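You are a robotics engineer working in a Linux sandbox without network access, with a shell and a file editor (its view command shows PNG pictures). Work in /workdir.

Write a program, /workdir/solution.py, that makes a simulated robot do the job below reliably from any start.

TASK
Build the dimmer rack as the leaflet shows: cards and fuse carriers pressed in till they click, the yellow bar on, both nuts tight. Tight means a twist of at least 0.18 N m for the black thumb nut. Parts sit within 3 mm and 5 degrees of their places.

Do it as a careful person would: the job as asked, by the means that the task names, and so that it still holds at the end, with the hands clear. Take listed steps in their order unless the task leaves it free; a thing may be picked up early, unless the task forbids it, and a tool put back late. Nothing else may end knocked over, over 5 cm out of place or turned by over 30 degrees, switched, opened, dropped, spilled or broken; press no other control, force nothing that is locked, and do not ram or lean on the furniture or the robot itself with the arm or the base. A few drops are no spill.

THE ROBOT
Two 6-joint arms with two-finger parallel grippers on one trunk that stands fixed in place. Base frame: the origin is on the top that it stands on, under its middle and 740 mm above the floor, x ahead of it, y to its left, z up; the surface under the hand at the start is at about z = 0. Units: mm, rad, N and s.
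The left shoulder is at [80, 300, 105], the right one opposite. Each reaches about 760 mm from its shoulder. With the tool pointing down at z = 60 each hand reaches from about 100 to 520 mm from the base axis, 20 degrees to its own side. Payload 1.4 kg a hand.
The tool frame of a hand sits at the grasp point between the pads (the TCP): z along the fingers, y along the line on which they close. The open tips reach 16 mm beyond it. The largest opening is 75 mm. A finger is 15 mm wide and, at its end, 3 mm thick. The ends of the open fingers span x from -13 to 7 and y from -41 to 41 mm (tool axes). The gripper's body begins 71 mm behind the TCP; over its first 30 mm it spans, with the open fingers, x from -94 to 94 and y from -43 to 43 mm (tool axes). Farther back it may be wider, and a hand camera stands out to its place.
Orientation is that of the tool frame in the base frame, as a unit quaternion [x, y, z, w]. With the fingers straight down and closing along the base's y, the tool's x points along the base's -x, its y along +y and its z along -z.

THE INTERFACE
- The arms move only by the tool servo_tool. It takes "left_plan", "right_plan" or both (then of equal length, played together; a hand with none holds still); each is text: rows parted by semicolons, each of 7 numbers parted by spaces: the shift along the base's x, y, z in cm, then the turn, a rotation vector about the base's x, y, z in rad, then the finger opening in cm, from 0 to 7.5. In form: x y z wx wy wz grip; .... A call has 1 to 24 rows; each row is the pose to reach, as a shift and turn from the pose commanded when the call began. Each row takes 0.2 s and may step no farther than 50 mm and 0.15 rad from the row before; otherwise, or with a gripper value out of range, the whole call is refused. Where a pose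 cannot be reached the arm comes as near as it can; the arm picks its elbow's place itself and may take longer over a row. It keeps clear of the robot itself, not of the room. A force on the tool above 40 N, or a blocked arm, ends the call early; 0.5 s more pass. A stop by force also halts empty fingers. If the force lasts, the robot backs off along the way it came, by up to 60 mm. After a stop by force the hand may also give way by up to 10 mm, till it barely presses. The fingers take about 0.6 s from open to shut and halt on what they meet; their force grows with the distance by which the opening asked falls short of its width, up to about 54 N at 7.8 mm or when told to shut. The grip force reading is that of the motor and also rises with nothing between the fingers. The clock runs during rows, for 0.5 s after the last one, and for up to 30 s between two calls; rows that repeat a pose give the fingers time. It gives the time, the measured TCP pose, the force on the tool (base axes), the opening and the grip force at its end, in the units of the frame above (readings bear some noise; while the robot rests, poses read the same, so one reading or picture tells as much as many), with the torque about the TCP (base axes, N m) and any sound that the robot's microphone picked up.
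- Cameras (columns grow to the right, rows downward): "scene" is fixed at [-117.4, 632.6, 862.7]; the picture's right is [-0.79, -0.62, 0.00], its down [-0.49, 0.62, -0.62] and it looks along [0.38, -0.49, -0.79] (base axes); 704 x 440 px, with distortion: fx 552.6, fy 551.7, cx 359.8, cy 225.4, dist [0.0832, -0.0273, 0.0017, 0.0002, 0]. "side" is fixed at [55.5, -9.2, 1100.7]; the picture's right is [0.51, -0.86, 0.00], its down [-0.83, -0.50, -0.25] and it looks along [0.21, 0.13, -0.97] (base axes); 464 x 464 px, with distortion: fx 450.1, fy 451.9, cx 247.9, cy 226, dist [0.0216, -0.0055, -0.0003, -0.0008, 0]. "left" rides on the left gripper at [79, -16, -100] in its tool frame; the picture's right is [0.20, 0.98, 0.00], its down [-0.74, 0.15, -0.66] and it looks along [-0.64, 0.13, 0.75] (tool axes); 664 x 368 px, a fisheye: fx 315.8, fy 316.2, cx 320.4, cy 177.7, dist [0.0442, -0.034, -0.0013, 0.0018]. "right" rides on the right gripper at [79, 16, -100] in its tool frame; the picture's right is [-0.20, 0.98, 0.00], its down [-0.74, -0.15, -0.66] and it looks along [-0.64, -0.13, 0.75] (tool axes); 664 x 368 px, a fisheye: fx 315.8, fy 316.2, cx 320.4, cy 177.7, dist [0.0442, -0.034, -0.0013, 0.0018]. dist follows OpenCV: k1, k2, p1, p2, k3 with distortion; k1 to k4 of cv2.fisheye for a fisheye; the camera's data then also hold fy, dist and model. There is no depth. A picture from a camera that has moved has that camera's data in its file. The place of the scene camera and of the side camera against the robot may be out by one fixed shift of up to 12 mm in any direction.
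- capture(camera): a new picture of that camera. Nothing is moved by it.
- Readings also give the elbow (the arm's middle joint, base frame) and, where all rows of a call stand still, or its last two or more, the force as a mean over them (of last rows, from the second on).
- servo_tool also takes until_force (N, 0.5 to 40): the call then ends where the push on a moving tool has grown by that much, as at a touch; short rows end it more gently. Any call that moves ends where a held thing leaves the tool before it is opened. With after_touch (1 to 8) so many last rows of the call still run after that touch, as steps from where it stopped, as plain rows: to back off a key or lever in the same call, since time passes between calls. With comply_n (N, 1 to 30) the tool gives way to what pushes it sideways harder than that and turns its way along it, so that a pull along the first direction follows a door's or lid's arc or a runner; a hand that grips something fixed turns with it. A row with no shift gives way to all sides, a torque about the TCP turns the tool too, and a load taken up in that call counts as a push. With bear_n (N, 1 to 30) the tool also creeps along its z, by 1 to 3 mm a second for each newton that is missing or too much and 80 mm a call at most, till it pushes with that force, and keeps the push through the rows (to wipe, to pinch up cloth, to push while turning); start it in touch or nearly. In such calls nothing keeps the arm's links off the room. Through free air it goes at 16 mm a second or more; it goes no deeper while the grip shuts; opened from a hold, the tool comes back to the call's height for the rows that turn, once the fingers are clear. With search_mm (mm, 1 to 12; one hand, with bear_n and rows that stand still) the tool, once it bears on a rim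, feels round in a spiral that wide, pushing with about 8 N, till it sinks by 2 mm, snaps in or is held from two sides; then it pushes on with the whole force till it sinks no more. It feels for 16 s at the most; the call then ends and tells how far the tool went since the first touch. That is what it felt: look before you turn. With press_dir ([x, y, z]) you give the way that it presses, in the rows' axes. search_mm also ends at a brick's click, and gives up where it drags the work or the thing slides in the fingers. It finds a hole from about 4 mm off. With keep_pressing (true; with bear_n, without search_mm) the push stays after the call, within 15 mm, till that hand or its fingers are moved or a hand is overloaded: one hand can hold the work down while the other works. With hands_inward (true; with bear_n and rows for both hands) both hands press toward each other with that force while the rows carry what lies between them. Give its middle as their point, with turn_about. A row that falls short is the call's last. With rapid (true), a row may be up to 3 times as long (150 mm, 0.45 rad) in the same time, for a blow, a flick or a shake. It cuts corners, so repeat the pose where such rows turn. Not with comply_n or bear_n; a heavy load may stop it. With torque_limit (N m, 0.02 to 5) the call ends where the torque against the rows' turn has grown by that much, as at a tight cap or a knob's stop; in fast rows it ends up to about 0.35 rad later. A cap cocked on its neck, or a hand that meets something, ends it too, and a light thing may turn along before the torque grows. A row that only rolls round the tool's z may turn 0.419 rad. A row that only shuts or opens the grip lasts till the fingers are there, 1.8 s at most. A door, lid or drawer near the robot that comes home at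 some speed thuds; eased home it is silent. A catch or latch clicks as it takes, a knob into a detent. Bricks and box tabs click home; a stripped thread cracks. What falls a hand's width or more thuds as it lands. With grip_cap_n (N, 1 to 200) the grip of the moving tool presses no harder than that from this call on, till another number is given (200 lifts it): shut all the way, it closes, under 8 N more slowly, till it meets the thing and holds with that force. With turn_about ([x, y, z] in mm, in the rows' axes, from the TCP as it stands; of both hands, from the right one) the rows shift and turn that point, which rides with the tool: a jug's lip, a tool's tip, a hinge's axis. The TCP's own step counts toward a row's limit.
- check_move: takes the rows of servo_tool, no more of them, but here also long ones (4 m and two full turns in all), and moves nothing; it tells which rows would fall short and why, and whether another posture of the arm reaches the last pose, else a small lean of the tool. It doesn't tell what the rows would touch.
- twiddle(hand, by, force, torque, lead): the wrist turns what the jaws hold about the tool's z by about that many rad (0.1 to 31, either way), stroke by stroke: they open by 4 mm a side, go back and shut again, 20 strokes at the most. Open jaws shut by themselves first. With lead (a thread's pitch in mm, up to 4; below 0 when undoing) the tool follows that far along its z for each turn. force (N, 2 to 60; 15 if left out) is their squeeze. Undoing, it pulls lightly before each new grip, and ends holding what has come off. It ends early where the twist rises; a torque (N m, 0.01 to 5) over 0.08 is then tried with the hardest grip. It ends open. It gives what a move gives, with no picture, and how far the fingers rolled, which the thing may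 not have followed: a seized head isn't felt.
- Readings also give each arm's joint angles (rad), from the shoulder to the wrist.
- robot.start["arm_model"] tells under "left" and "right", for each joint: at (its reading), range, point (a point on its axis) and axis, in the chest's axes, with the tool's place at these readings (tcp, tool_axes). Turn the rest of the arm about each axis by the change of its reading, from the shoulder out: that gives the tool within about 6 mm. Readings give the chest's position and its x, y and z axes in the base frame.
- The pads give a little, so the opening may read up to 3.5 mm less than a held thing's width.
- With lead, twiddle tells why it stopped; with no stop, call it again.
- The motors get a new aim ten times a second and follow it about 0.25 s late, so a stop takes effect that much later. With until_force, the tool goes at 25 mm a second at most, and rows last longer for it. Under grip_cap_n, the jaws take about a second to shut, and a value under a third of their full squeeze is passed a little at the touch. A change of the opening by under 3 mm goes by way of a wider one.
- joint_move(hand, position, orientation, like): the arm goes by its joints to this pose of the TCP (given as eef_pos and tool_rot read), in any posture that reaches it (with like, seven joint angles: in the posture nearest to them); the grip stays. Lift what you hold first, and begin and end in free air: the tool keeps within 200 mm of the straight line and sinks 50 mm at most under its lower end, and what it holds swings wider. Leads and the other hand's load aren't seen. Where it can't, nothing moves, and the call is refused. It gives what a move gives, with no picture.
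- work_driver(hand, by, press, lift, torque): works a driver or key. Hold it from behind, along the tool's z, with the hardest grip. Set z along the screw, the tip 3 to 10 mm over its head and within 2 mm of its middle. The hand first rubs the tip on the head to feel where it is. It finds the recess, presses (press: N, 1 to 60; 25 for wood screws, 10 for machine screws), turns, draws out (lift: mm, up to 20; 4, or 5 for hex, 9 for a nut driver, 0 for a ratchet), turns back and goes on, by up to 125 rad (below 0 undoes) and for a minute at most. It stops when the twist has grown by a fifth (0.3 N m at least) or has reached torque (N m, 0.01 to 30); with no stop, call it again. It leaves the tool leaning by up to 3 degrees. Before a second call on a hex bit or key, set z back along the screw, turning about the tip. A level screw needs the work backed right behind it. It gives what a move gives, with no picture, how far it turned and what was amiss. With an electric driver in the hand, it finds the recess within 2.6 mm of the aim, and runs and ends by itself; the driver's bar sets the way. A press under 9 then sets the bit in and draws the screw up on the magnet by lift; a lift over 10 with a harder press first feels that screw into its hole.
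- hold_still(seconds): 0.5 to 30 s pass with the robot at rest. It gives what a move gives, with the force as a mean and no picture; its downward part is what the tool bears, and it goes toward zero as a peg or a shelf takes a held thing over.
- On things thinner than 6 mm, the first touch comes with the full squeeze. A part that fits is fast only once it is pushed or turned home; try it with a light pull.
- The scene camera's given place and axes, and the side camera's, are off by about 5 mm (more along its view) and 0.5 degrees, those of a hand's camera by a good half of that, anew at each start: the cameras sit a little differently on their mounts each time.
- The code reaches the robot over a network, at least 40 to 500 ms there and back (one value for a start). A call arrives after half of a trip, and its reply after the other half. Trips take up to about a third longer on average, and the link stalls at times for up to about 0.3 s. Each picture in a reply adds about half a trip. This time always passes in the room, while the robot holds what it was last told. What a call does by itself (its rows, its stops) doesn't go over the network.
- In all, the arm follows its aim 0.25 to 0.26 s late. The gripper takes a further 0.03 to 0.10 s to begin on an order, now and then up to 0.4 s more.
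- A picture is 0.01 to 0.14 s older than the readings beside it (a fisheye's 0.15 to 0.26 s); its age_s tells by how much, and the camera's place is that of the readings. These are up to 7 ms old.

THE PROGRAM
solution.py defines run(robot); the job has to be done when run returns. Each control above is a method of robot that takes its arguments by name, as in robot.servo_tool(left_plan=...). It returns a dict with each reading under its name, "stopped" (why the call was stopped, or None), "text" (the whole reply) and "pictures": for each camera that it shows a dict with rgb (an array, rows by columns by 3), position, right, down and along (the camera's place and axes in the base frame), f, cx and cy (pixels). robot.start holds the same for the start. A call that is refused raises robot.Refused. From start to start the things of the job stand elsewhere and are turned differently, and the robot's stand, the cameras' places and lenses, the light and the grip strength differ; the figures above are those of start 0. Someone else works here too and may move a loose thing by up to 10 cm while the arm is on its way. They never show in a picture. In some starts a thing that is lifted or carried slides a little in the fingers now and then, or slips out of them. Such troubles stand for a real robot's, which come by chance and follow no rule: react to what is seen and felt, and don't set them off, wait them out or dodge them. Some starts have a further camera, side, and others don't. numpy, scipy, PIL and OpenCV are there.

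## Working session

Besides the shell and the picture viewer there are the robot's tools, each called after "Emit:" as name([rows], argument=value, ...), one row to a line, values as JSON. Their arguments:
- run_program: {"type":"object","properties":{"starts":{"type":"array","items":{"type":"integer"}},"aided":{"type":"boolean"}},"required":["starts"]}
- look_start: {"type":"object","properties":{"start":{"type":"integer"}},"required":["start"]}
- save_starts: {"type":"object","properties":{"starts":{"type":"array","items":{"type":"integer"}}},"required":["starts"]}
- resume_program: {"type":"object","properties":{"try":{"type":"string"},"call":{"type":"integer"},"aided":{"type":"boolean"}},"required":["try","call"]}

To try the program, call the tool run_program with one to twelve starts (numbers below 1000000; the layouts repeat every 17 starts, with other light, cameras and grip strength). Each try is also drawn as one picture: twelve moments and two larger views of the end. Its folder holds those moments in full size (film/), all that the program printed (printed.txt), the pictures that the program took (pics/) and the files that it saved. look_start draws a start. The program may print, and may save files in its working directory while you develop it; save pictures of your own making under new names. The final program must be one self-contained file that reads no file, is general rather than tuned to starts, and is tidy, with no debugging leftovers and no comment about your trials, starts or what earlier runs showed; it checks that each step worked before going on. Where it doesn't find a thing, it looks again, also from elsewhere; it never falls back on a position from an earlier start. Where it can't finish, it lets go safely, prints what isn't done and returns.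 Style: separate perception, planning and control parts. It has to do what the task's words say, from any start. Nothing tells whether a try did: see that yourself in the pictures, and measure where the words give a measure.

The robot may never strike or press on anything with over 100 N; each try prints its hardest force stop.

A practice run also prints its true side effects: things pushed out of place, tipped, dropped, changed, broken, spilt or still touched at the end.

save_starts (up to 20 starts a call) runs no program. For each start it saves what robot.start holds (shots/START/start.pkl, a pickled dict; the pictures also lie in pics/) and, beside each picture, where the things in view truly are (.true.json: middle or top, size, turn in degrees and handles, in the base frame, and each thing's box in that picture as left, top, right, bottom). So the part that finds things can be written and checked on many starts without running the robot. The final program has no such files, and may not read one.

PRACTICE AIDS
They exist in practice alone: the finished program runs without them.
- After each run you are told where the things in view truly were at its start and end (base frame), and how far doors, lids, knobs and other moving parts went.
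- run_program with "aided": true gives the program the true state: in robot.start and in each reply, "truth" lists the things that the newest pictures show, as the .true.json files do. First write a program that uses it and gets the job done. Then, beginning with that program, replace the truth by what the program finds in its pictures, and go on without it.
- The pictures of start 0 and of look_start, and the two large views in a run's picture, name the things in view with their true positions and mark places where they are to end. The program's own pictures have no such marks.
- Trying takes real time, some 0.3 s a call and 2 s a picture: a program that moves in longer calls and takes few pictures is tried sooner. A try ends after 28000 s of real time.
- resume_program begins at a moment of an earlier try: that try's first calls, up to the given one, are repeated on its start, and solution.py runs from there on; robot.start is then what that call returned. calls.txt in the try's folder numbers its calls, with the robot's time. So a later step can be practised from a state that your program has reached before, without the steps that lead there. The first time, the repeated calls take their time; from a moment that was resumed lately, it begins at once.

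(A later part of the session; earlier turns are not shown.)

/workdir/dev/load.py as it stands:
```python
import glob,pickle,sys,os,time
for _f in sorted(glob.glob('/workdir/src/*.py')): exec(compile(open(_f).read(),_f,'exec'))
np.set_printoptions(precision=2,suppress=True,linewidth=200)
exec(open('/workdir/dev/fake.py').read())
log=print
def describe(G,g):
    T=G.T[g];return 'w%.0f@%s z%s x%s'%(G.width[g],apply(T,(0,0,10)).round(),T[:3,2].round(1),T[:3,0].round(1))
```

Emit:
run_program(starts=[6800,6802,6803,6805,6806,6807,6808,6809,6811,6812,6814,6816])

```text
start 6800: the program ran to its end; ended at 1575 s after 700 calls; force stops 0; side effects: none; picture: runs/030_start6800/film.png
truly, at the start (base frame, mm): locking bar middle [255.0, 367.0, 23.0], turned -90.0 degrees; power card middle [370.0, 364.0, 60.0], turned -90.0 degrees; triac card middle [365.0, 481.0, 20.0], turned 151.0 degrees; control card middle [348.0, -69.0, 36.0], turned -154.0 degrees; triac card middle [231.0, -231.0, 28.0], turned 7.0 degrees; triac card middle [414.0, 314.0, 43.0], turned 90.0 degrees; fuse carrier middle [179.0, 76.0, 20.0], turned 116.0 degrees; fuse carrier middle [158.0, -37.0, 20.0], turned 29.0 degrees; fuse carrier middle [232.0, -84.0, 16.0], turned 90.0 degrees; black thumb nut middle [252.0, -341.0, 8.0], turned -17.0 degrees; black thumb nut middle [470.0, 109.0, 16.0], turned 91.0 degrees; dimmer rack case middle [325.0, 115.0, 66.0], turned -90.0 degrees; rack kitting board middle [375.0, 115.0, 22.0], turned -90.0 degrees; leaflet middle [660.0, 159.0, 133.0], turned -96.0 degrees
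truly, at the end (base frame, mm): locking bar middle [307.0, 114.0, 108.0], turned -90.0 degrees; power card middle [350.0, 175.0, 72.0], turned -90.0 degrees; triac card middle [351.0, 85.0, 72.0], turned -90.0 degrees; control card middle [350.0, 115.0, 72.0], turned -90.0 degrees; triac card middle [351.0, 145.0, 72.0], turned -90.0 degrees; triac card middle [351.0, 55.0, 72.0], turned -90.0 degrees; fuse carrier middle [263.0, 115.0, 51.0], turned 105.0 degrees; fuse carrier middle [263.0, 165.0, 50.0], turned 98.0 degrees; fuse carrier middle [263.0, 65.0, 50.0], turned 47.0 degrees; black thumb nut middle [307.0, 11.0, 121.0], turned 62.0 degrees; black thumb nut middle [307.0, 219.0, 121.0], turned 124.0 degrees; dimmer rack case middle [325.0, 115.0, 66.0], turned -90.0 degrees
The rack is built.

start 6802: the program ran to its end; ended at 1676 s after 726 calls; force stops 0; side effects: none; picture: runs/030_start6802/film.png
truly, at the start (base frame, mm): locking bar middle [255.0, 267.0, 23.0], turned -90.0 degrees; power card middle [216.0, 77.0, 31.0], turned -22.0 degrees; triac card middle [407.0, 346.0, 37.0], turned -85.0 degrees; control card middle [207.0, -129.0, 18.0], turned 16.0 degrees; triac card middle [472.0, -183.0, 20.0], turned -164.0 degrees; triac card middle [516.0, 230.0, 19.0], turned 129.0 degrees; fuse carrier middle [285.0, -377.0, 20.0], turned 73.0 degrees; fuse carrier middle [290.0, -426.0, 20.0], turned 15.0 degrees; fuse carrier middle [341.0, -385.0, 20.0], turned -118.0 degrees; black thumb nut middle [454.0, 105.0, 16.0], turned -25.0 degrees; black thumb nut middle [287.0, -139.0, 16.0], turned 27.0 degrees; dimmer rack case middle [325.0, 15.0, 66.0], turned -90.0 degrees; rack kitting board middle [375.0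, 15.0, 22.0], turned -90.0 degrees; leaflet middle [668.0, 88.0, 133.0], turned -86.0 degrees; scrap tray middle [245.0, 695.0, 13.0], turned -92.0 degrees
truly, at the end (base frame, mm): locking bar middle [255.0, 267.0, 23.0], turned -90.0 degrees; power card middle [351.0, 75.0, 72.0], turned -90.0 degrees; triac card middle [351.0, 45.0, 72.0], turned -90.0 degrees; control card middle [351.0, 15.0, 73.0], turned -90.0 degrees; triac card middle [351.0, -45.0, 72.0], turned -90.0 degrees; triac card middle [351.0, -15.0, 72.0], turned -90.0 degrees; fuse carrier middle [263.0, -35.0, 50.0], turned 165.0 degrees; fuse carrier middle [263.0, 15.0, 50.0], turned 135.0 degrees; fuse carrier middle [263.0, 65.0, 50.0], turned -40.0 degrees; black thumb nut middle [454.0, 105.0, 16.0], turned -25.0 degrees; black thumb nut middle [287.0, -139.0, 16.0], turned 27.0 degrees
Not done: the bar, nut 1, nut 2

start 6803: the program ran to its end; ended at 1447 s after 669 calls; force stops 0; side effects: none; picture: runs/030_start6803/film.png
truly, at the start (base frame, mm): locking bar middle [255.0, 318.0, 23.0], turned -89.0 degrees; power card middle [198.0, 279.0, 24.0], turned 134.0 degrees; triac card middle [412.0, 428.0, 30.0], turned -90.0 degrees; control card middle [162.0, -250.0, 9.0], turned -178.0 degrees; triac card middle [456.0, -98.0, 38.0], turned -80.0 degrees; triac card middle [208.0, 182.0, 25.0], turned -31.0 degrees; fuse carrier middle [221.0, -346.0, 20.0], turned 154.0 degrees; fuse carrier middle [282.0, -173.0, 28.0], turned 132.0 degrees; fuse carrier middle [333.0, -256.0, 28.0], turned -136.0 degrees; black thumb nut middle [400.0, -275.0, 16.0], turned -163.0 degrees; black thumb nut middle [441.0, -9.0, 16.0], turned 58.0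 degrees; dimmer rack case middle [325.0, 65.0, 66.0], turned -90.0 degrees; rack kitting board middle [375.0, 65.0, 22.0], turned -90.0 degrees; leaflet middle [656.0, 150.0, 133.0], turned -93.0 degrees
truly, at the end (base frame, mm): locking bar middle [305.0, 66.0, 108.0], turned -90.0 degrees; power card middle [350.0, 125.0, 73.0], turned -90.0 degrees; triac card middle [350.0, 5.0, 73.0], turned -90.0 degrees; control card middle [350.0, 65.0, 72.0], turned -90.0 degrees; triac card middle [350.0, 95.0, 72.0], turned -90.0 degrees; triac card middle [350.0, 35.0, 72.0], turned -90.0 degrees; fuse carrier middle [262.0, 15.0, 50.0], turned -96.0 degrees; fuse carrier middle [262.0, 65.0, 50.0], turned -177.0 degrees; fuse carrier middle [262.0, 115.0, 50.0], turned -80.0 degrees; black thumb nut middle [306.0, -39.0, 121.0], turned -113.0 degrees; black thumb nut middle [307.0, 169.0, 121.0], turned 54.0 degrees
The rack is built.

start 6805: the program ran to its end; ended at 1765 s after 699 calls; force stops 0; side effects: none; picture: runs/030_start6805/film.png
truly, at the start (base frame, mm): locking bar middle [255.0, 367.0, 23.0], turned -90.0 degrees; power card middle [377.0, 400.0, 35.0], turned -99.0 degrees; triac card middle [344.0, 473.0, 20.0], turned -82.0 degrees; control card middle [419.0, -65.0, 44.0], turned -100.0 degrees; triac card middle [175.0, -78.0, 15.0], turned 46.0 degrees; triac card middle [370.0, 304.0, 60.0], turned -90.0 degrees; fuse carrier middle [214.0, 71.0, 20.0], turned -80.0 degrees; fuse carrier middle [195.0, -277.0, 20.0], turned -143.0 degrees; fuse carrier middle [352.0, -33.0, 16.0], turned -132.0 degrees; black thumb nut middle [437.0, -190.0, 16.0], turned -26.0 degrees; black thumb nut middle [376.0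, -214.0, 16.0], turned -10.0 degrees; dimmer rack case middle [325.0, 115.0, 66.0], turned -90.0 degrees; rack kitting board middle [375.0, 115.0, 22.0], turned -90.0 degrees; leaflet middle [661.0, 44.0, 133.0], turned -86.0 degrees
truly, at the end (base frame, mm): locking bar middle [306.0, 115.0, 108.0], turned -90.0 degrees; power card middle [350.0, 175.0, 72.0], turned -90.0 degrees; triac card middle [350.0, 55.0, 72.0], turned -90.0 degrees; control card middle [350.0, 115.0, 72.0], turned -90.0 degrees; triac card middle [350.0, 85.0, 72.0], turned -90.0 degrees; triac card middle [350.0, 145.0, 72.0], turned -90.0 degrees; fuse carrier middle [263.0, 165.0, 50.0], turned -47.0 degrees; fuse carrier middle [262.0, 115.0, 50.0], turned -150.0 degrees; fuse carrier middle [262.0, 65.0, 50.0], turned 43.0 degrees; black thumb nut middle [306.0, 11.0, 121.0], turned -8.0 degrees; black thumb nut middle [307.0, 219.0, 121.0], turned 97.0 degrees; dimmer rack case middle [324.0, 115.0, 66.0], turned -90.0 degrees
The rack is built.

start 6806: the program ran to its end; ended at 1891 s after 796 calls; force stops 0; side effects: none; picture: runs/030_start6806/film.png
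truly, at the start (base frame, mm): locking bar middle [255.0, 267.0, 23.0], turned -90.0 degrees; power card middle [512.0, 242.0, 22.0], turned 173.0 degrees; triac card middle [356.0, 319.0, 47.0], turned 117.0 degrees; control card middle [129.0, -75.0, 9.0], turned -122.0 degrees; triac card middle [274.0, -180.0, 58.0], turned -74.0 degrees; triac card middle [438.0, 342.0, 38.0], turned -153.0 degrees; fuse carrier middle [310.0, -260.0, 28.0], turned 104.0 degrees; fuse carrier middle [171.0, -239.0, 20.0], turned -4.0 degrees; fuse carrier middle [439.0, -124.0, 28.0], turned 177.0 degrees; black thumb nut middle [218.0, -242.0, 11.0], turned 179.0 degrees; black thumb nut middle [307.0, -372.0, 11.0], turned -168.0 degrees; dimmer rack case middle [325.0, 15.0, 66.0], turned -90.0 degrees; rack kitting board middle [375.0, 15.0, 22.0], turned -90.0 degrees; leaflet middle [654.0, 33.0, 133.0], turned -94.0 degrees
truly, at the end (base frame, mm): locking bar middle [305.0, 15.0, 108.0], turned -90.0 degrees; power card middle [350.0, 75.0, 72.0], turned -90.0 degrees; triac card middle [350.0, -45.0, 72.0], turned -90.0 degrees; control card middle [350.0, 15.0, 72.0], turned -90.0 degrees; triac card middle [350.0, 45.0, 72.0], turned -90.0 degrees; triac card middle [350.0, -15.0, 72.0], turned -90.0 degrees; fuse carrier middle [262.0, 65.0, 50.0], turned 115.0 degrees; fuse carrier middle [262.0, 15.0, 50.0], turned 71.0 degrees; fuse carrier middle [262.0, -35.0, 50.0], turned 63.0 degrees; black thumb nut middle [306.0, -89.0, 121.0], turned -78.0 degrees; black thumb nut middle [306.0, 119.0, 121.0], turned 7.0 degrees
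The rack is built.

start 6807: the program ran to its end; ended at 1615 s after 750 calls; force stops 0; side effects: none; picture: runs/030_start6807/film.png
truly, at the start (base frame, mm): locking bar middle [255.0, 367.0, 23.0], turned -89.0 degrees; power card middle [224.0, 210.0, 25.0], turned -5.0 degrees; triac card middle [370.0, 424.0, 60.0], turned -90.0 degrees; control card middle [441.0, -203.0, 16.0], turned -93.0 degrees; triac card middle [173.0, -58.0, 15.0], turned -21.0 degrees; triac card middle [498.0, 114.0, 19.0], turned 91.0 degrees; fuse carrier middle [320.0, -171.0, 28.0], turned 17.0 degrees; fuse carrier middle [461.0, -75.0, 28.0], turned -77.0 degrees; fuse carrier middle [375.0, -250.0, 28.0], turned -112.0 degrees; black thumb nut middle [320.0, -229.0, 16.0], turned -55.0 degrees; black thumb nut middle [314.0, -47.0, 16.0], turned 68.0 degrees; dimmer rack case middle [325.0, 115.0, 66.0], turned -90.0 degrees; rack kitting board middle [375.0, 115.0, 22.0], turned -90.0 degrees; leaflet middle [641.0, 69.0, 133.0], turned -90.0 degrees
truly, at the end (base frame, mm): locking bar middle [306.0, 116.0, 108.0], turned -90.0 degrees; power card middle [350.0, 175.0, 72.0], turned -90.0 degrees; triac card middle [350.0, 145.0, 73.0], turned -90.0 degrees; control card middle [350.0, 115.0, 72.0], turned -90.0 degrees; triac card middle [350.0, 85.0, 72.0], turned -90.0 degrees; triac card middle [350.0, 55.0, 72.0], turned -90.0 degrees; fuse carrier middle [262.0, 115.0, 50.0], turned 31.0 degrees; fuse carrier middle [262.0, 65.0, 50.0], turned -42.0 degrees; fuse carrier middle [262.0, 165.0, 50.0], turned -64.0 degrees; black thumb nut middle [307.0, 11.0, 121.0], turned -72.0 degrees; black thumb nut middle [306.0, 219.0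, 121.0], turned 75.0 degrees; dimmer rack case middle [324.0, 115.0, 66.0], turned -90.0 degrees
The rack is built.

start 6808: the program ran to its end; ended at 1836 s after 814 calls; force stops 0; side effects: rack nut1 is still touched; picture: runs/030_start6808/film.png
truly, at the start (base frame, mm): locking bar middle [205.0, 367.0, 23.0], turned -90.0 degrees; power card middle [385.0, 304.0, 58.0], turned 126.0 degrees; triac card middle [267.0, 493.0, 19.0], turned -65.0 degrees; control card middle [139.0, -147.0, 14.0], turned 6.0 degrees; triac card middle [447.0, 26.0, 16.0], turned 169.0 degrees; triac card middle [164.0, 449.0, 28.0], turned -10.0 degrees; fuse carrier middle [253.0, -298.0, 20.0], turned 83.0 degrees; fuse carrier middle [149.0, -46.0, 8.0], turned -96.0 degrees; fuse carrier middle [203.0, -136.0, 29.0], turned -148.0 degrees; black thumb nut middle [104.0, 12.0, 8.0], turned -100.0 degrees; black thumb nut middle [96.0, -45.0, 8.0], turned -146.0 degrees; dimmer rack case middle [275.0, 115.0, 66.0], turned -90.0 degrees; rack kitting board middle [325.0, 115.0, 22.0], turned -90.0 degrees; leaflet middle [625.0, 155.0, 133.0], turned -90.0 degrees
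truly, at the end (base frame, mm): locking bar middle [256.0, 116.0, 108.0], turned -90.0 degrees; power card middle [301.0, 175.0, 72.0], turned -90.0 degrees; triac card middle [301.0, 55.0, 73.0], turned -90.0 degrees; control card middle [300.0, 115.0, 73.0], turned -90.0 degrees; triac card middle [300.0, 145.0, 72.0], turned -90.0 degrees; triac card middle [301.0, 85.0, 72.0], turned -90.0 degrees; fuse carrier middle [213.0, 165.0, 50.0], turned -168.0 degrees; fuse carrier middle [213.0, 65.0, 50.0], turned -109.0 degrees; fuse carrier middle [213.0, 115.0, 50.0], turned -89.0 degrees; black thumb nut middle [240.0, 299.0, 403.0], turned 93.0 degrees; black thumb nut middle [257.0, 219.0, 121.0], turned -95.0 degrees; dimmer rack case middle [275.0, 115.0, 66.0], turned -90.0 degrees
Not done: nut 2

start 6809: the program ran to its end; ended at 1580 s after 722 calls; force stops 0; side effects: none; picture: runs/030_start6809/film.png
truly, at the start (base frame, mm): locking bar middle [255.0, 167.0, 23.0], turned -90.0 degrees; power card middle [127.0, 129.0, 12.0], turned -129.0 degrees; triac card middle [354.0, 228.0, 40.0], turned -165.0 degrees; control card middle [451.0, -331.0, 35.0], turned 15.0 degrees; triac card middle [228.0, -184.0, 35.0], turned 46.0 degrees; triac card middle [238.0, -37.0, 39.0], turned 3.0 degrees; fuse carrier middle [298.0, -332.0, 28.0], turned 89.0 degrees; fuse carrier middle [361.0, -428.0, 28.0], turned -138.0 degrees; fuse carrier middle [402.0, -264.0, 28.0], turned -166.0 degrees; black thumb nut middle [422.0, -410.0, 16.0], turned -120.0 degrees; black thumb nut middle [471.0, -139.0, 16.0], turned 24.0 degrees; dimmer rack case middle [325.0, -85.0, 66.0], turned -90.0 degrees; rack kitting board middle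 [375.0, -85.0, 22.0], turned -90.0 degrees; leaflet middle [658.0, -115.0, 133.0], turned -85.0 degrees; scrap tray middle [245.0, 595.0, 13.0], turned -92.0 degrees; red thumb nut middle [375.0, 672.0, 83.0], turned -90.0 degrees
truly, at the end (base frame, mm): locking bar middle [306.0, -85.0, 108.0], turned -90.0 degrees; power card middle [350.0, -25.0, 72.0], turned -90.0 degrees; triac card middle [350.0, -55.0, 72.0], turned -90.0 degrees; control card middle [350.0, -85.0, 72.0], turned -90.0 degrees; triac card middle [351.0, -145.0, 72.0], turned -90.0 degrees; triac card middle [350.0, -115.0, 72.0], turned -90.0 degrees; fuse carrier middle [263.0, -135.0, 50.0], turned 158.0 degrees; fuse carrier middle [263.0, -35.0, 50.0], turned -35.0 degrees; fuse carrier middle [263.0, -85.0, 50.0], turned -50.0 degrees; black thumb nut middle [307.0, 19.0, 121.0], turned -107.0 degrees; black thumb nut middle [306.0, -189.0, 121.0], turned -29.0 degrees
The rack is built.

start 6811: the program ran to its end; ended at 1851 s after 763 calls; force stops 0; side effects: none; picture: runs/030_start6811/film.png
truly, at the start (base frame, mm): locking bar middle [255.0, 67.0, 23.0], turned -90.0 degrees; power card middle [141.0, 141.0, 12.0], turned 111.0 degrees; triac card middle [226.0, -28.0, 25.0], turned -11.0 degrees; control card middle [146.0, -242.0, 9.0], turned -156.0 degrees; triac card middle [504.0, -360.0, 20.0], turned -22.0 degrees; triac card middle [370.0, 4.0, 60.0], turned -90.0 degrees; fuse carrier middle [274.0, -621.0, 20.0], turned 110.0 degrees; fuse carrier middle [285.0, -340.0, 28.0], turned -126.0 degrees; fuse carrier middle [176.0, -358.0, 20.0], turned -104.0 degrees; black thumb nut middle [468.0, -454.0, 16.0], turned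 82.0 degrees; black thumb nut middle [350.0, -360.0, 16.0], turned -143.0 degrees; dimmer rack case middle [325.0, -185.0, 66.0], turned -90.0 degrees; rack kitting board middle [375.0, -185.0, 22.0], turned -90.0 degrees; scrap tray middle [245.0, 495.0, 13.0], turned -92.0 degrees; red thumb nut middle [375.0, 572.0, 83.0], turned -90.0 degrees; leaflet middle [668.0, -153.0, 133.0], turned -87.0 degrees
truly, at the end (base frame, mm): locking bar middle [306.0, -184.0, 108.0], turned -90.0 degrees; power card middle [350.0, -125.0, 72.0], turned -90.0 degrees; triac card middle [350.0, -215.0, 72.0], turned -90.0 degrees; control card middle [350.0, -185.0, 72.0], turned -90.0 degrees; triac card middle [350.0, -245.0, 72.0], turned -90.0 degrees; triac card middle [350.0, -155.0, 72.0], turned -90.0 degrees; fuse carrier middle [262.0, -134.0, 50.0], turned -98.0 degrees; fuse carrier middle [262.0, -184.0, 50.0], turned 40.0 degrees; fuse carrier middle [262.0, -234.0, 50.0], turned -60.0 degrees; black thumb nut middle [307.0, -80.0, 121.0], turned 116.0 degrees; black thumb nut middle [306.0, -288.0, 121.0], turned -141.0 degrees; dimmer rack case middle [324.0, -185.0, 66.0], turned -90.0 degrees
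The rack is built.

start 6812: the program ran to its end; ended at 1617 s after 652 calls; force stops 0; side effects: none; picture: runs/030_start6812/film.png
truly, at the start (base frame, mm): locking bar middle [255.0, 267.0, 23.0], turned -90.0 degrees; power card middle [370.0, 264.0, 60.0], turned -90.0 degrees; triac card middle [478.0, 283.0, 20.0], turned 116.0 degrees; control card middle [472.0, -180.0, 16.0], turned -160.0 degrees; triac card middle [125.0, -65.0, 12.0], turned -179.0 degrees; triac card middle [333.0, 410.0, 17.0], turned -76.0 degrees; fuse carrier middle [248.0, -413.0, 20.0], turned 162.0 degrees; fuse carrier middle [330.0, -216.0, 28.0], turned -139.0 degrees; fuse carrier middle [365.0, -133.0, 28.0], turned 110.0 degrees; black thumb nut middle [159.0, -250.0, 8.0], turned -143.0 degrees; black thumb nut middle [401.0, -342.0, 16.0], turned 81.0 degrees; dimmer rack case middle [325.0, 15.0, 66.0], turned -90.0 degrees; rack kitting board middle [375.0, 15.0, 22.0], turned -90.0 degrees; leaflet middle [667.0, 21.0, 133.0], turned -88.0 degrees; scrap tray middle [245.0, 695.0, 13.0], turned -92.0 degrees
truly, at the end (base frame, mm): locking bar middle [306.0, 16.0, 108.0], turned -90.0 degrees; power card middle [350.0, 75.0, 72.0], turned -90.0 degrees; triac card middle [350.0, -45.0, 72.0], turned -90.0 degrees; control card middle [350.0, 15.0, 72.0], turned -90.0 degrees; triac card middle [350.0, 45.0, 73.0], turned -90.0 degrees; triac card middle [350.0, -15.0, 72.0], turned -90.0 degrees; fuse carrier middle [262.0, 65.0, 50.0], turned -90.0 degrees; fuse carrier middle [262.0, 15.0, 50.0], turned -130.0 degrees; fuse carrier middle [262.0, -35.0, 50.0], turned -2.0 degrees; black thumb nut middle [307.0, 119.0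, 121.0], turned -134.0 degrees; black thumb nut middle [306.0, -89.0, 121.0], turned 155.0 degrees
The rack is built.

start 6814: the program ran to its end; ended at 1781 s after 738 calls; force stops 0; side effects: none; picture: runs/030_start6814/film.png
truly, at the start (base frame, mm): locking bar middle [205.0, 217.0, 23.0], turned -90.0 degrees; power card middle [302.0, 285.0, 34.0], turned -168.0 degrees; triac card middle [107.0, 190.0, 61.0], turned -136.0 degrees; control card middle [415.0, -320.0, 16.0], turned -16.0 degrees; triac card middle [320.0, -226.0, 60.0], turned -90.0 degrees; triac card middle [452.0, -7.0, 19.0], turned 95.0 degrees; fuse carrier middle [114.0, -74.0, 20.0], turned 43.0 degrees; fuse carrier middle [315.0, -343.0, 28.0], turned -21.0 degrees; fuse carrier middle [126.0, -212.0, 20.0], turned 148.0 degrees; black thumb nut middle [164.0, -343.0, 11.0], turned -42.0 degrees; black thumb nut middle [179.0, -215.0, 16.0], turned -143.0 degrees; dimmer rack case middle [275.0, -35.0, 66.0], turned -90.0 degrees; rack kitting board middle [325.0, -35.0, 22.0], turned -90.0 degrees; leaflet middle [609.0, -54.0, 133.0], turned -86.0 degrees; scrap tray middle [195.0, 645.0, 13.0], turned -92.0 degrees
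truly, at the end (base frame, mm): locking bar middle [256.0, -35.0, 108.0], turned -90.0 degrees; power card middle [300.0, 25.0, 72.0], turned -90.0 degrees; triac card middle [300.0, -65.0, 72.0], turned -90.0 degrees; control card middle [300.0, -35.0, 72.0], turned -90.0 degrees; triac card middle [300.0, -5.0, 72.0], turned -90.0 degrees; triac card middle [300.0, -95.0, 72.0], turned -90.0 degrees; fuse carrier middle [213.0, -35.0, 50.0], turned 44.0 degrees; fuse carrier middle [213.0, 15.0, 50.0], turned 63.0 degrees; fuse carrier middle [212.0, -85.0, 50.0], turned -90.0 degrees; black thumb nut middle [256.0, -139.0, 121.0], turned -145.0 degrees; black thumb nut middle [257.0, 69.0, 121.0], turned 172.0 degrees
The rack is built.

start 6816: the program ran to its end; ended at 1620 s after 709 calls; force stops 0; side effects: none; picture: runs/030_start6816/film.png
truly, at the start (base frame, mm): locking bar middle [255.0, 317.0, 23.0], turned -90.0 degrees; power card middle [370.0, 314.0, 60.0], turned -90.0 degrees; triac card middle [416.0, 405.0, 37.0], turned -91.0 degrees; control card middle [384.0, -77.0, 56.0], turned -90.0 degrees; triac card middle [398.0, -203.0, 36.0], turned -158.0 degrees; triac card middle [422.0, 255.0, 48.0], turned 167.0 degrees; fuse carrier middle [242.0, -128.0, 28.0], turned -74.0 degrees; fuse carrier middle [207.0, -232.0, 20.0], turned -172.0 degrees; fuse carrier middle [199.0, -67.0, 20.0], turned -86.0 degrees; black thumb nut middle [346.0, -292.0, 16.0], turned -99.0 degrees; black thumb nut middle [225.0, -327.0, 9.0], turned -152.0 degrees; dimmer rack case middle [325.0, 65.0, 66.0], turned -90.0 degrees; rack kitting board middle [375.0, 65.0, 22.0], turned -90.0 degrees; leaflet middle [652.0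, 21.0, 133.0], turned -90.0 degrees
truly, at the end (base frame, mm): locking bar middle [306.0, 66.0, 108.0], turned -90.0 degrees; power card middle [350.0, 125.0, 72.0], turned -90.0 degrees; triac card middle [350.0, 35.0, 72.0], turned -90.0 degrees; control card middle [350.0, 65.0, 72.0], turned -90.0 degrees; triac card middle [350.0, 95.0, 72.0], turned -90.0 degrees; triac card middle [350.0, 5.0, 72.0], turned -90.0 degrees; fuse carrier middle [262.0, 66.0, 50.0], turned -41.0 degrees; fuse carrier middle [262.0, 16.0, 50.0], turned -79.0 degrees; fuse carrier middle [262.0, 116.0, 50.0], turned -95.0 degrees; black thumb nut middle [306.0, 169.0, 121.0], turned 28.0 degrees; black thumb nut middle [306.0, -39.0, 121.0], turned -22.0 degrees
The rack is built.
```

```bash
cd /workdir; ls runs/030_start6802; ls runs/030_start6802/pics | wc -l; ls runs/030_start6802/pics | tail -4; tail -150 runs/030_start6802/calls.txt | awk '{printf "%s:%s:%s ", $1,$2,substr($4,1,1)}'; echo; echo; tail -170 runs/030_start6808/calls.txt | awk '{printf "%s:%s:%s ", $1,$2,substr($4,1,1)}'
```

```text
calls.txt
film
film.png
pics
printed.txt
solution.py
458
782_left.json
782_left.png
784_right.json
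784_right.png
577:1281.0:s 578:1281.2:c 579:1284.7:s 580:1284.8:c 581:1290.8:s 582:1291.9:s 583:1292.1:c 584:1296.0:s 585:1296.2:c 586:1302.2:s 587:1307.7:s 588:1307.9:c 589:1311.0:s 590:1311.2:c 591:1315.1:s 592:1315.3:c 593:1318.2:s 594:1318.5:c 595:1325.4:s 596:1327.4:s 597:1327.5:c 598:1332.2:s 599:1332.3:c 600:1338.6:s 601:1340.1:s 602:1340.3:c 603:1345.0:s 604:1351.1:s 605:1355.0:s 606:1355.2:c 607:1361.2:s 608:1363.5:s 609:1363.7:c 610:1367.4:s 611:1367.6:c 612:1373.5:s 613:1376.2:s 614:1376.4:c 615:1380.5:s 616:1380.7:c 617:1388.7:s 618:1391.8:s 619:1392.0:c 620:1397.7:s 621:1403.2:s 622:1407.3:s 623:1407.5:c 624:1411.8:s 625:1412.0:c 626:1418.0:s 627:1421.5:s 628:1421.7:c 629:1426.7:s 630:1426.9:c 631:1429.0:s 632:1429.2:c 633:1435.2:s 634:1438.8:s 635:1438.9:c 636:1443.0:s 637:1443.2:c 638:1449.7:s 639:1449.9:c 640:1454.2:s 641:1454.4:c 642:1457.3:s 643:1457.4:c 644:1461.7:s 645:1461.9:c 646:1467.4:s 647:1467.5:c 648:1473.0:s 649:1473.2:c 650:1476.1:s 651:1476.2:c 652:1482.2:s 653:1483.8:s 654:1489.5:s 655:1491.4:s 656:1491.6:c 657:1497.5:s 658:1499.6:s 659:1499.8:c 660:1506.2:s 661:1507.7:s 662:1507.9:c 663:1513.9:s 664:1515.4:s 665:1515.6:c 666:1519.1:s 667:1519.3:c 668:1525.5:s 669:1528.8:s 670:1529.0:c 671:1535.0:s 672:1538.3:s 673:1538.5:c 674:1542.5:s 675:1542.7:c 676:1546.0:s 677:1546.2:c 678:1550.8:s 679:1551.0:c 680:1554.8:s 681:1555.0:c 682:1561.1:s 683:1565.2:s 684:1565.4:c 685:1568.8:s 686:1569.0:c 687:1574.6:s 688:1574.8:c 689:1580.7:s 690:1582.7:s 691:1582.9:c 692:1586.5:s 693:1586.7:c 694:1592.7:s 695:1595.2:s 696:1595.3:c 697:1601.5:s 698:1605.1:s 699:1605.4:c 700:1608.4:s 701:1608.6:c 702:1613.3:s 703:1613.5:c 704:1619.4:s 705:1622.0:s 706:1622.2:c 707:1629.3:s 708:1629.5:c 709:1634.0:s 710:1634.2:c 711:1640.1:s 712:1641.0:s 713:1641.2:c 714:1643.8:s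 715:1644.0:c 716:1649.9:s 717:1651.8:s 718:1652.0:c 719:1655.3:s 720:1655.5:c 721:1658.3:s 722:1658.5:c 723:1664.0:s 724:1664.2:c 725:1671.7:s 726:1675.8:s 

645:1367.7:s 646:1369.5:s 647:1374.9:s 648:1376.1:s 649:1381.5:s 650:1383.1:s 651:1388.5:s 652:1389.9:s 653:1395.3:s 654:1397.1:s 655:1402.5:s 656:1403.7:s 657:1409.2:s 658:1411.0:s 659:1416.3:s 660:1417.5:s 661:1422.9:s 662:1424.7:s 663:1430.1:s 664:1431.3:s 665:1436.7:s 666:1438.3:s 667:1444.9:s 668:1446.1:s 669:1451.5:s 670:1453.1:s 671:1455.8:s 672:1457.0:s 673:1459.2:s 674:1460.4:s 675:1461.6:s 676:1463.6:s 677:1465.5:s 678:1467.1:s 679:1468.5:s 680:1469.9:s 681:1471.3:s 682:1472.7:s 683:1474.1:s 684:1475.5:s 685:1477.1:s 686:1478.9:s 687:1482.5:s 688:1483.9:s 689:1484.0:c 690:1485.9:s 691:1490.3:s 692:1490.4:c 693:1492.8:s 694:1497.2:s 695:1500.3:s 696:1500.4:c 697:1502.0:s 698:1505.2:s 699:1505.3:c 700:1508.9:s 701:1512.3:s 702:1512.4:c 703:1517.3:s 704:1517.4:c 705:1521.6:s 706:1521.7:c 707:1526.4:s 708:1526.5:c 709:1532.1:s 710:1532.2:c 711:1542.6:s 712:1545.0:s 713:1545.1:c 714:1547.2:s 715:1548.4:s 716:1550.2:s 717:1551.4:s 718:1552.6:s 719:1553.8:s 720:1555.0:s 721:1556.8:s 722:1557.9:s 723:1559.1:s 724:1564.5:s 725:1565.8:s 726:1570.5:s 727:1570.6:c 728:1574.0:s 729:1574.1:c 730:1578.2:s 731:1578.3:c 732:1585.4:s 733:1585.5:c 734:1590.3:s 735:1590.4:c 736:1596.2:s 737:1597.4:s 738:1597.5:c 739:1603.1:s 740:1603.2:c 741:1620.5:s 742:1625.1:s 743:1627.5:s 744:1627.6:c 745:1630.0:s 746:1631.2:s 747:1633.2:s 748:1634.4:s 749:1635.6:s 750:1636.8:s 751:1638.0:s 752:1639.6:s 753:1639.7:c 754:1647.4:s 755:1649.8:s 756:1654.3:s 757:1655.9:s 758:1659.7:s 759:1659.8:c 760:1664.3:s 761:1664.4:c 762:1667.6:s 763:1673.1:s 764:1673.2:c 765:1680.0:s 766:1680.1:c 767:1686.1:s 768:1686.2:c 769:1689.9:s 770:1690.0:c 771:1694.9:s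 772:1699.6:s 773:1699.7:c 774:1715.5:s 775:1719.3:s 776:1722.8:s 777:1722.9:c 778:1725.0:s 779:1726.2:s 780:1727.4:s 781:1728.6:s 782:1730.2:s 783:1732.0:s 784:1735.8:s 785:1737.4:s 786:1739.2:s 787:1741.0:s 788:1743.1:s 789:1743.2:c 790:1747.8:s 791:1747.8:c 792:1750.4:s 793:1750.5:c 794:1758.0:s 795:1758.1:c 796:1762.3:s 797:1762.3:c 798:1767.7:s 799:1767.8:c 800:1774.6:s 801:1778.4:s 802:1784.0:s 803:1785.6:s 804:1785.7:c 805:1788.7:s 806:1789.9:s 807:1791.1:s 808:1792.9:s 809:1794.1:s 810:1795.3:s 811:1797.1:s 812:1797.2:c 813:1832.6:s 814:1836.2:s 
```

View /workdir/runs/030_start6802/film.png

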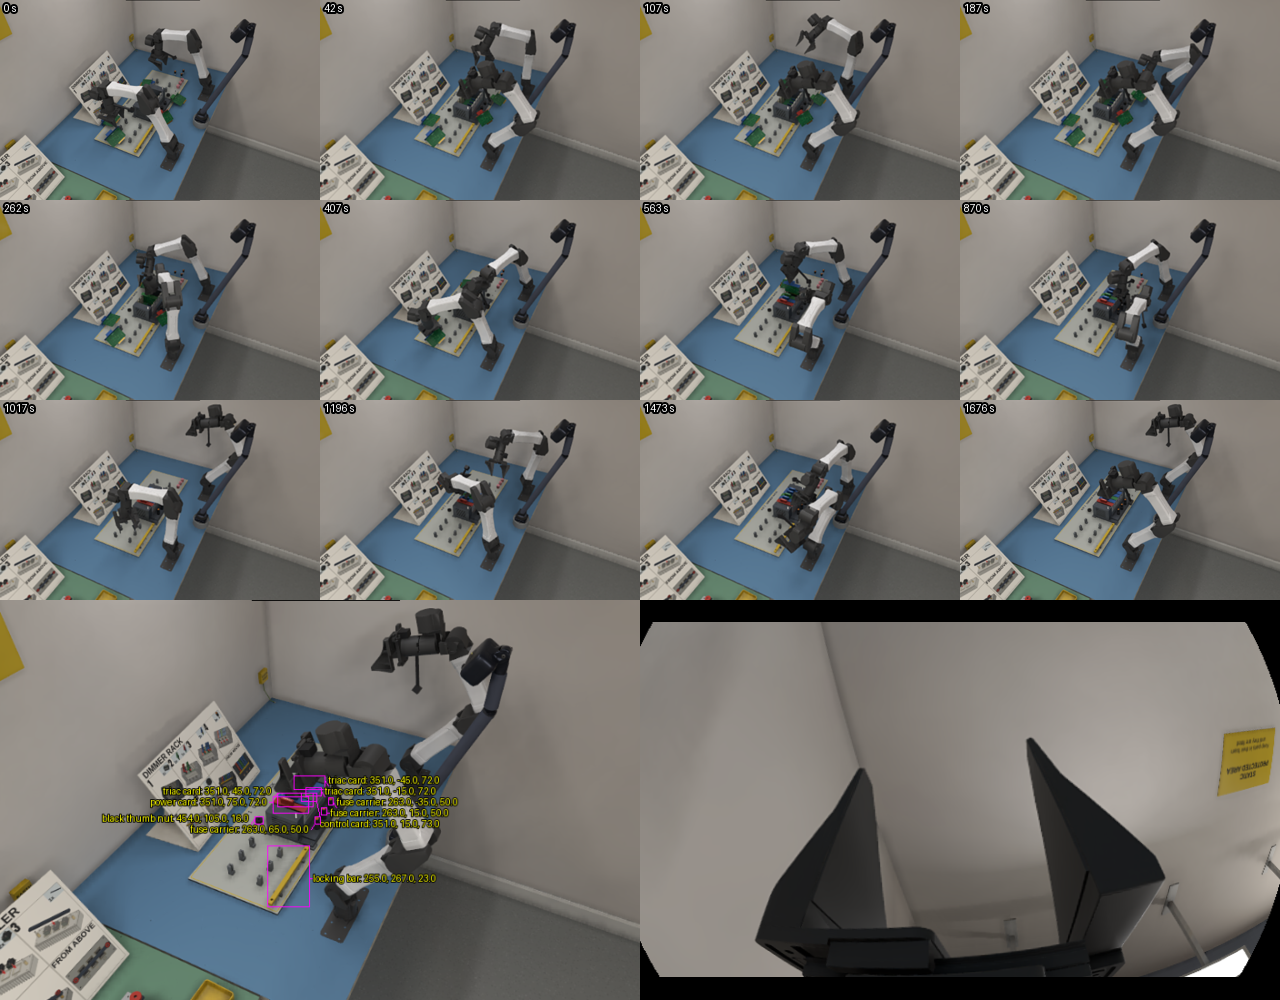

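View /workdir/runs/030_start6808/film.png

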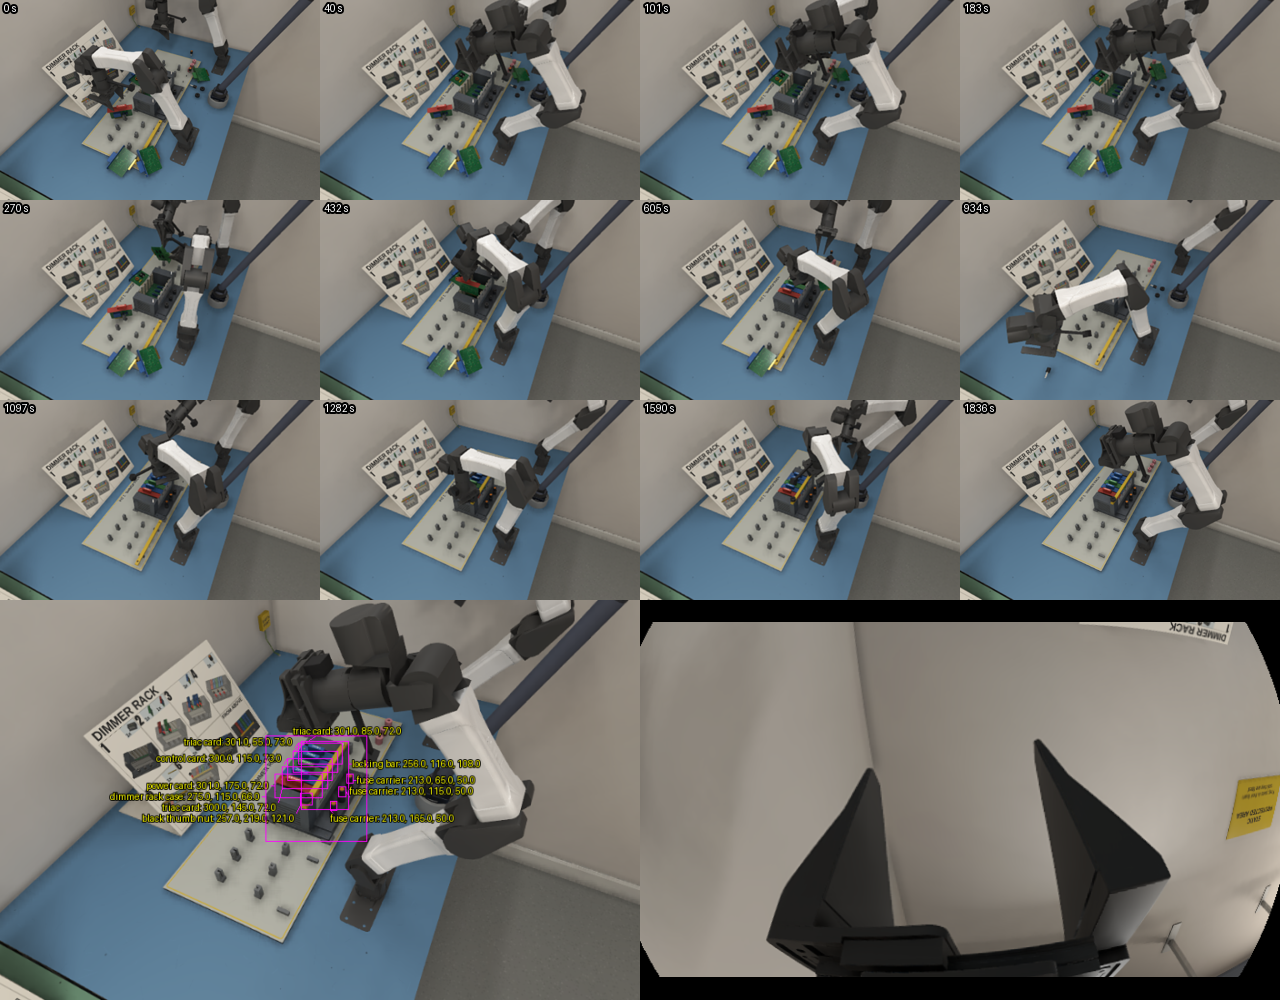

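```bash
cd /workdir; cat dev/mosaic.py | head -30; cat dev/survey.py; cat dev/replay.py | head -40; cat runs/030_start6802/pics/782_left.json; ls runs/030_start6802/pics | head -12; sed -n '1,12p' runs/030_start6802/calls.txt
```

```text
exec(open('/workdir/dev/replay.py').read())
import warnings;warnings.simplefilter('ignore')
def mosaic(items,origin,ax,ay,w,h,s,step=10,gamma=.6,mincos=.5,maxn=60,occl=False):
    """items: (view, pose of the frame in which origin is given)"""
    origin,ax,ay=(np.array(a,float) for a in(origin,ax,ay));n=np.cross(ay,ax);st=[]
    G=origin+((np.arange(int(w*s))+.5)/s)[None,:,None]*ax+((np.arange(int(h*s))+.5)/s)[:,None,None]*ay;mid=origin+ax*w/2+ay*h/2
    cand=[]
    for v,T in items:
        d=apply(inv(T),v.camera[:3,3])-mid;c=unit(d)@n
        if c>mincos: cand.append((np.linalg.norm(d)/c**.5,v,T))
    for _,v,T in sorted(cand,key=lambda c:c[0]):
        px=v.lens.project(apply(inv(v.camera)@T,G.reshape(-1,3))).reshape(G.shape[:2]+(2,)).astype(np.float32)
        k=6;P=apply(T,G[::k,::k].reshape(-1,3))-v.camera[:3,3];span=np.linalg.norm(P,axis=1)
        ok=(cast(v.robot_parts+([(FIXTURE,ORIGIN)] if occl else []),v.camera[:3,3],P/span[:,None])[0]>span-8).reshape(G[::k,::k].shape[:2])
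        ok=cv2.resize(ndimage.minimum_filter(ok,3).astype(np.uint8),None,fx=k,fy=k,interpolation=cv2.INTER_NEAREST)[:G.shape[0],:G.shape[1]].astype(bool)&v.lens.sees(px)
        if ok.mean()<.15: continue
        o=cv2.remap(v.rgb,px,None,cv2.INTER_CUBIC).astype(np.float32)/np.float32(v.white)*150;o[~ok]=np.nan;st.append(o.astype(np.float16))
        if len(st)>=maxn: break
    st=np.sort(np.array(st),axis=0);cnt=(~np.isnan(st)).sum(0);im=np.nan_to_num(np.take_along_axis(st,(np.maximum(cnt-1,0)//2)[None],0)[0].astype(np.float32))
    im=(255*np.clip(im/220,0,1)**gamma).astype(np.uint8)[...,::-1].copy()
    for d,ln,hor in((ax,w,1),(ay,h,0)):
        o=np.dot(origin,abs(d));sg=d.sum()
        for val in range(-500,500,step):
            p=int(round((val-o)*sg*s-.5))
            if 0<=p<ln*s:
                big=val%(step*(2 if s*step>25 else 5))==0
                if hor:
                    cv2.line(im,(p,0),(p,10 if big else 5),(0,255,255))
                    if big: cv2.putText(im,str(val),(p-10,22),0,.38,(0,255,255))
                else:
# survey.py RUN... : replays the finding of the parts in a run's first views and compares with the truth
__name__='x';exec(open('/workdir/dev/findtest.py').read())
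for run in sys.argv[1:]:
    sc,V,D=load(run);V=[v for v in V if not v.parts][:24];t0=time.process_time();sc.leaflet=[];out=[];log=lambda *a:out.append(a)
    sc.find_missing(V,*KIT_BOX);tr=truth_of(V,D,run);bad=[]
    for p in sc.parts:
        e=min([(np.linalg.norm(sc.middle_of(p)-c),abs(np.degrees(np.arccos(p.T[2,2]))-t)) for k,c,t in tr if k==p.kind]+[(999,0)])
        if e[0]>4 or e[1]>6 and p.kind!='bar': bad.append((p.kind,sc.middle_of(p).round(),np.round(e)))
    print(run,len(V),'cpu %.0f'%(time.process_time()-t0),'found',len(sc.parts),'missing',{k:v for k,v in sc.missing().items() if v},bad,flush=True)
exec(open('/workdir/dev/load.py').read())
def load(run):
    D=pickle.load(open(f'/workdir/runs/{run}/dev.pkl','rb'));start=int(run.split('start')[1])
    sc=Scene(Fake(0));views=[]
    for h,m in sc.models.items():
        d=D['models'][h];m.stand=d['stand'];m.sightings=d['sightings'];m.finger_sighting=d['finger_sighting'];m.adopt(d['x'])
    for k,d in enumerate(D['views']):
        v=View(d['rgb'],sc.lens[d['hand']],d['hand'],d['stances']);v.white=d['white'];v.sighting=d['sighting'];v.truth=d['truth'];v.number=k;v.parts=d['parts'];v.call=d['call'];v.camera0=d['camera'];place_view(v,sc.models);views.append(v);sc.white[v.hand]=v.white
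    sc.leaflet=[(LEAFLET,T) for T in D['leaflet']]
    for a in sc.arms.values(): a.raw=a.aim=forward(a.hand,REST)
    return sc,views,D
def draw(view,things,others=(),sc=2,gamma=.7,colour=(255,0,255),flip=True):
    im=cv2.resize((255*(view.rgb[...,::-1]/255)**gamma).astype(np.uint8),None,fx=sc,fy=sc,interpolation=cv2.INTER_CUBIC)
    for k,(b,T) in enumerate(things):
        if not len(b.edge): continue
        i,px,n,c=view.outline(b,T,[t for j,t in enumerate(things) if j!=k]+list(others))
        for p in px: cv2.circle(im,tuple(np.round(((p+.5)*sc-.5)*16).astype(int)),int(6*sc),colour,-1,cv2.LINE_AA,4)
    if flip: im=im[::-1,::-1].copy()
    cv2.putText(im,str(getattr(view,'number','')),(5,22),0,.7,(0,255,255),2)
    return im
def sheet(ims,cols,name='a'):
    ims=list(ims)
    while len(ims)%cols: ims.append(np.zeros_like(ims[0]))
    cv2.imwrite(f'/workdir/tmp/{name}.png',np.vstack([np.hstack(ims[i:i+cols]) for i in range(0,len(ims),cols)]))
def residuals(m):
    q,seen,w=(np.array(c) for c in zip(*m.sightings));e=six(seen@inv(m.camera(q,m.x)))
    return np.einsum('ni,nij,nj->n',e,w,e)
def show_model(m):
    x=m.x;print(m.hand,'base',x[:3],np.degrees(x[3:6]),'off',np.degrees(x[6:12]),'sag',np.degrees(x[12:18]),'mount',x[18:21],np.degrees(x[21:]))
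{"position": [98.7, 139.9, 296.6], "right": [-0.9053, -0.051, -0.4219], "down": [-0.1399, 0.9732, 0.1826], "along": [0.4012, 0.2243, -0.8881], "f": 315.8, "cx": 320.4, "cy": 177.7, "fy": 316.2, "dist": [0.0442, -0.034, -0.0013, 0.0018], "model": "fisheye", "age_s": 0.188}000_left.json
000_left.png
000_right.json
000_right.png
000_scene.json
000_scene.png
000_side.json
000_side.png
007_left.json
007_left.png
011_left.json
011_left.png
1 3.0 s servo_tool
2 6.1 s servo_tool
3 11.7 s servo_tool
4 12.6 s servo_tool
5 12.8 s capture
6 18.5 s servo_tool
7 21.6 s servo_tool
8 21.8 s capture
9 27.5 s servo_tool
10 31.4 s servo_tool
11 31.6 s capture
12 37.2 s servo_tool
```

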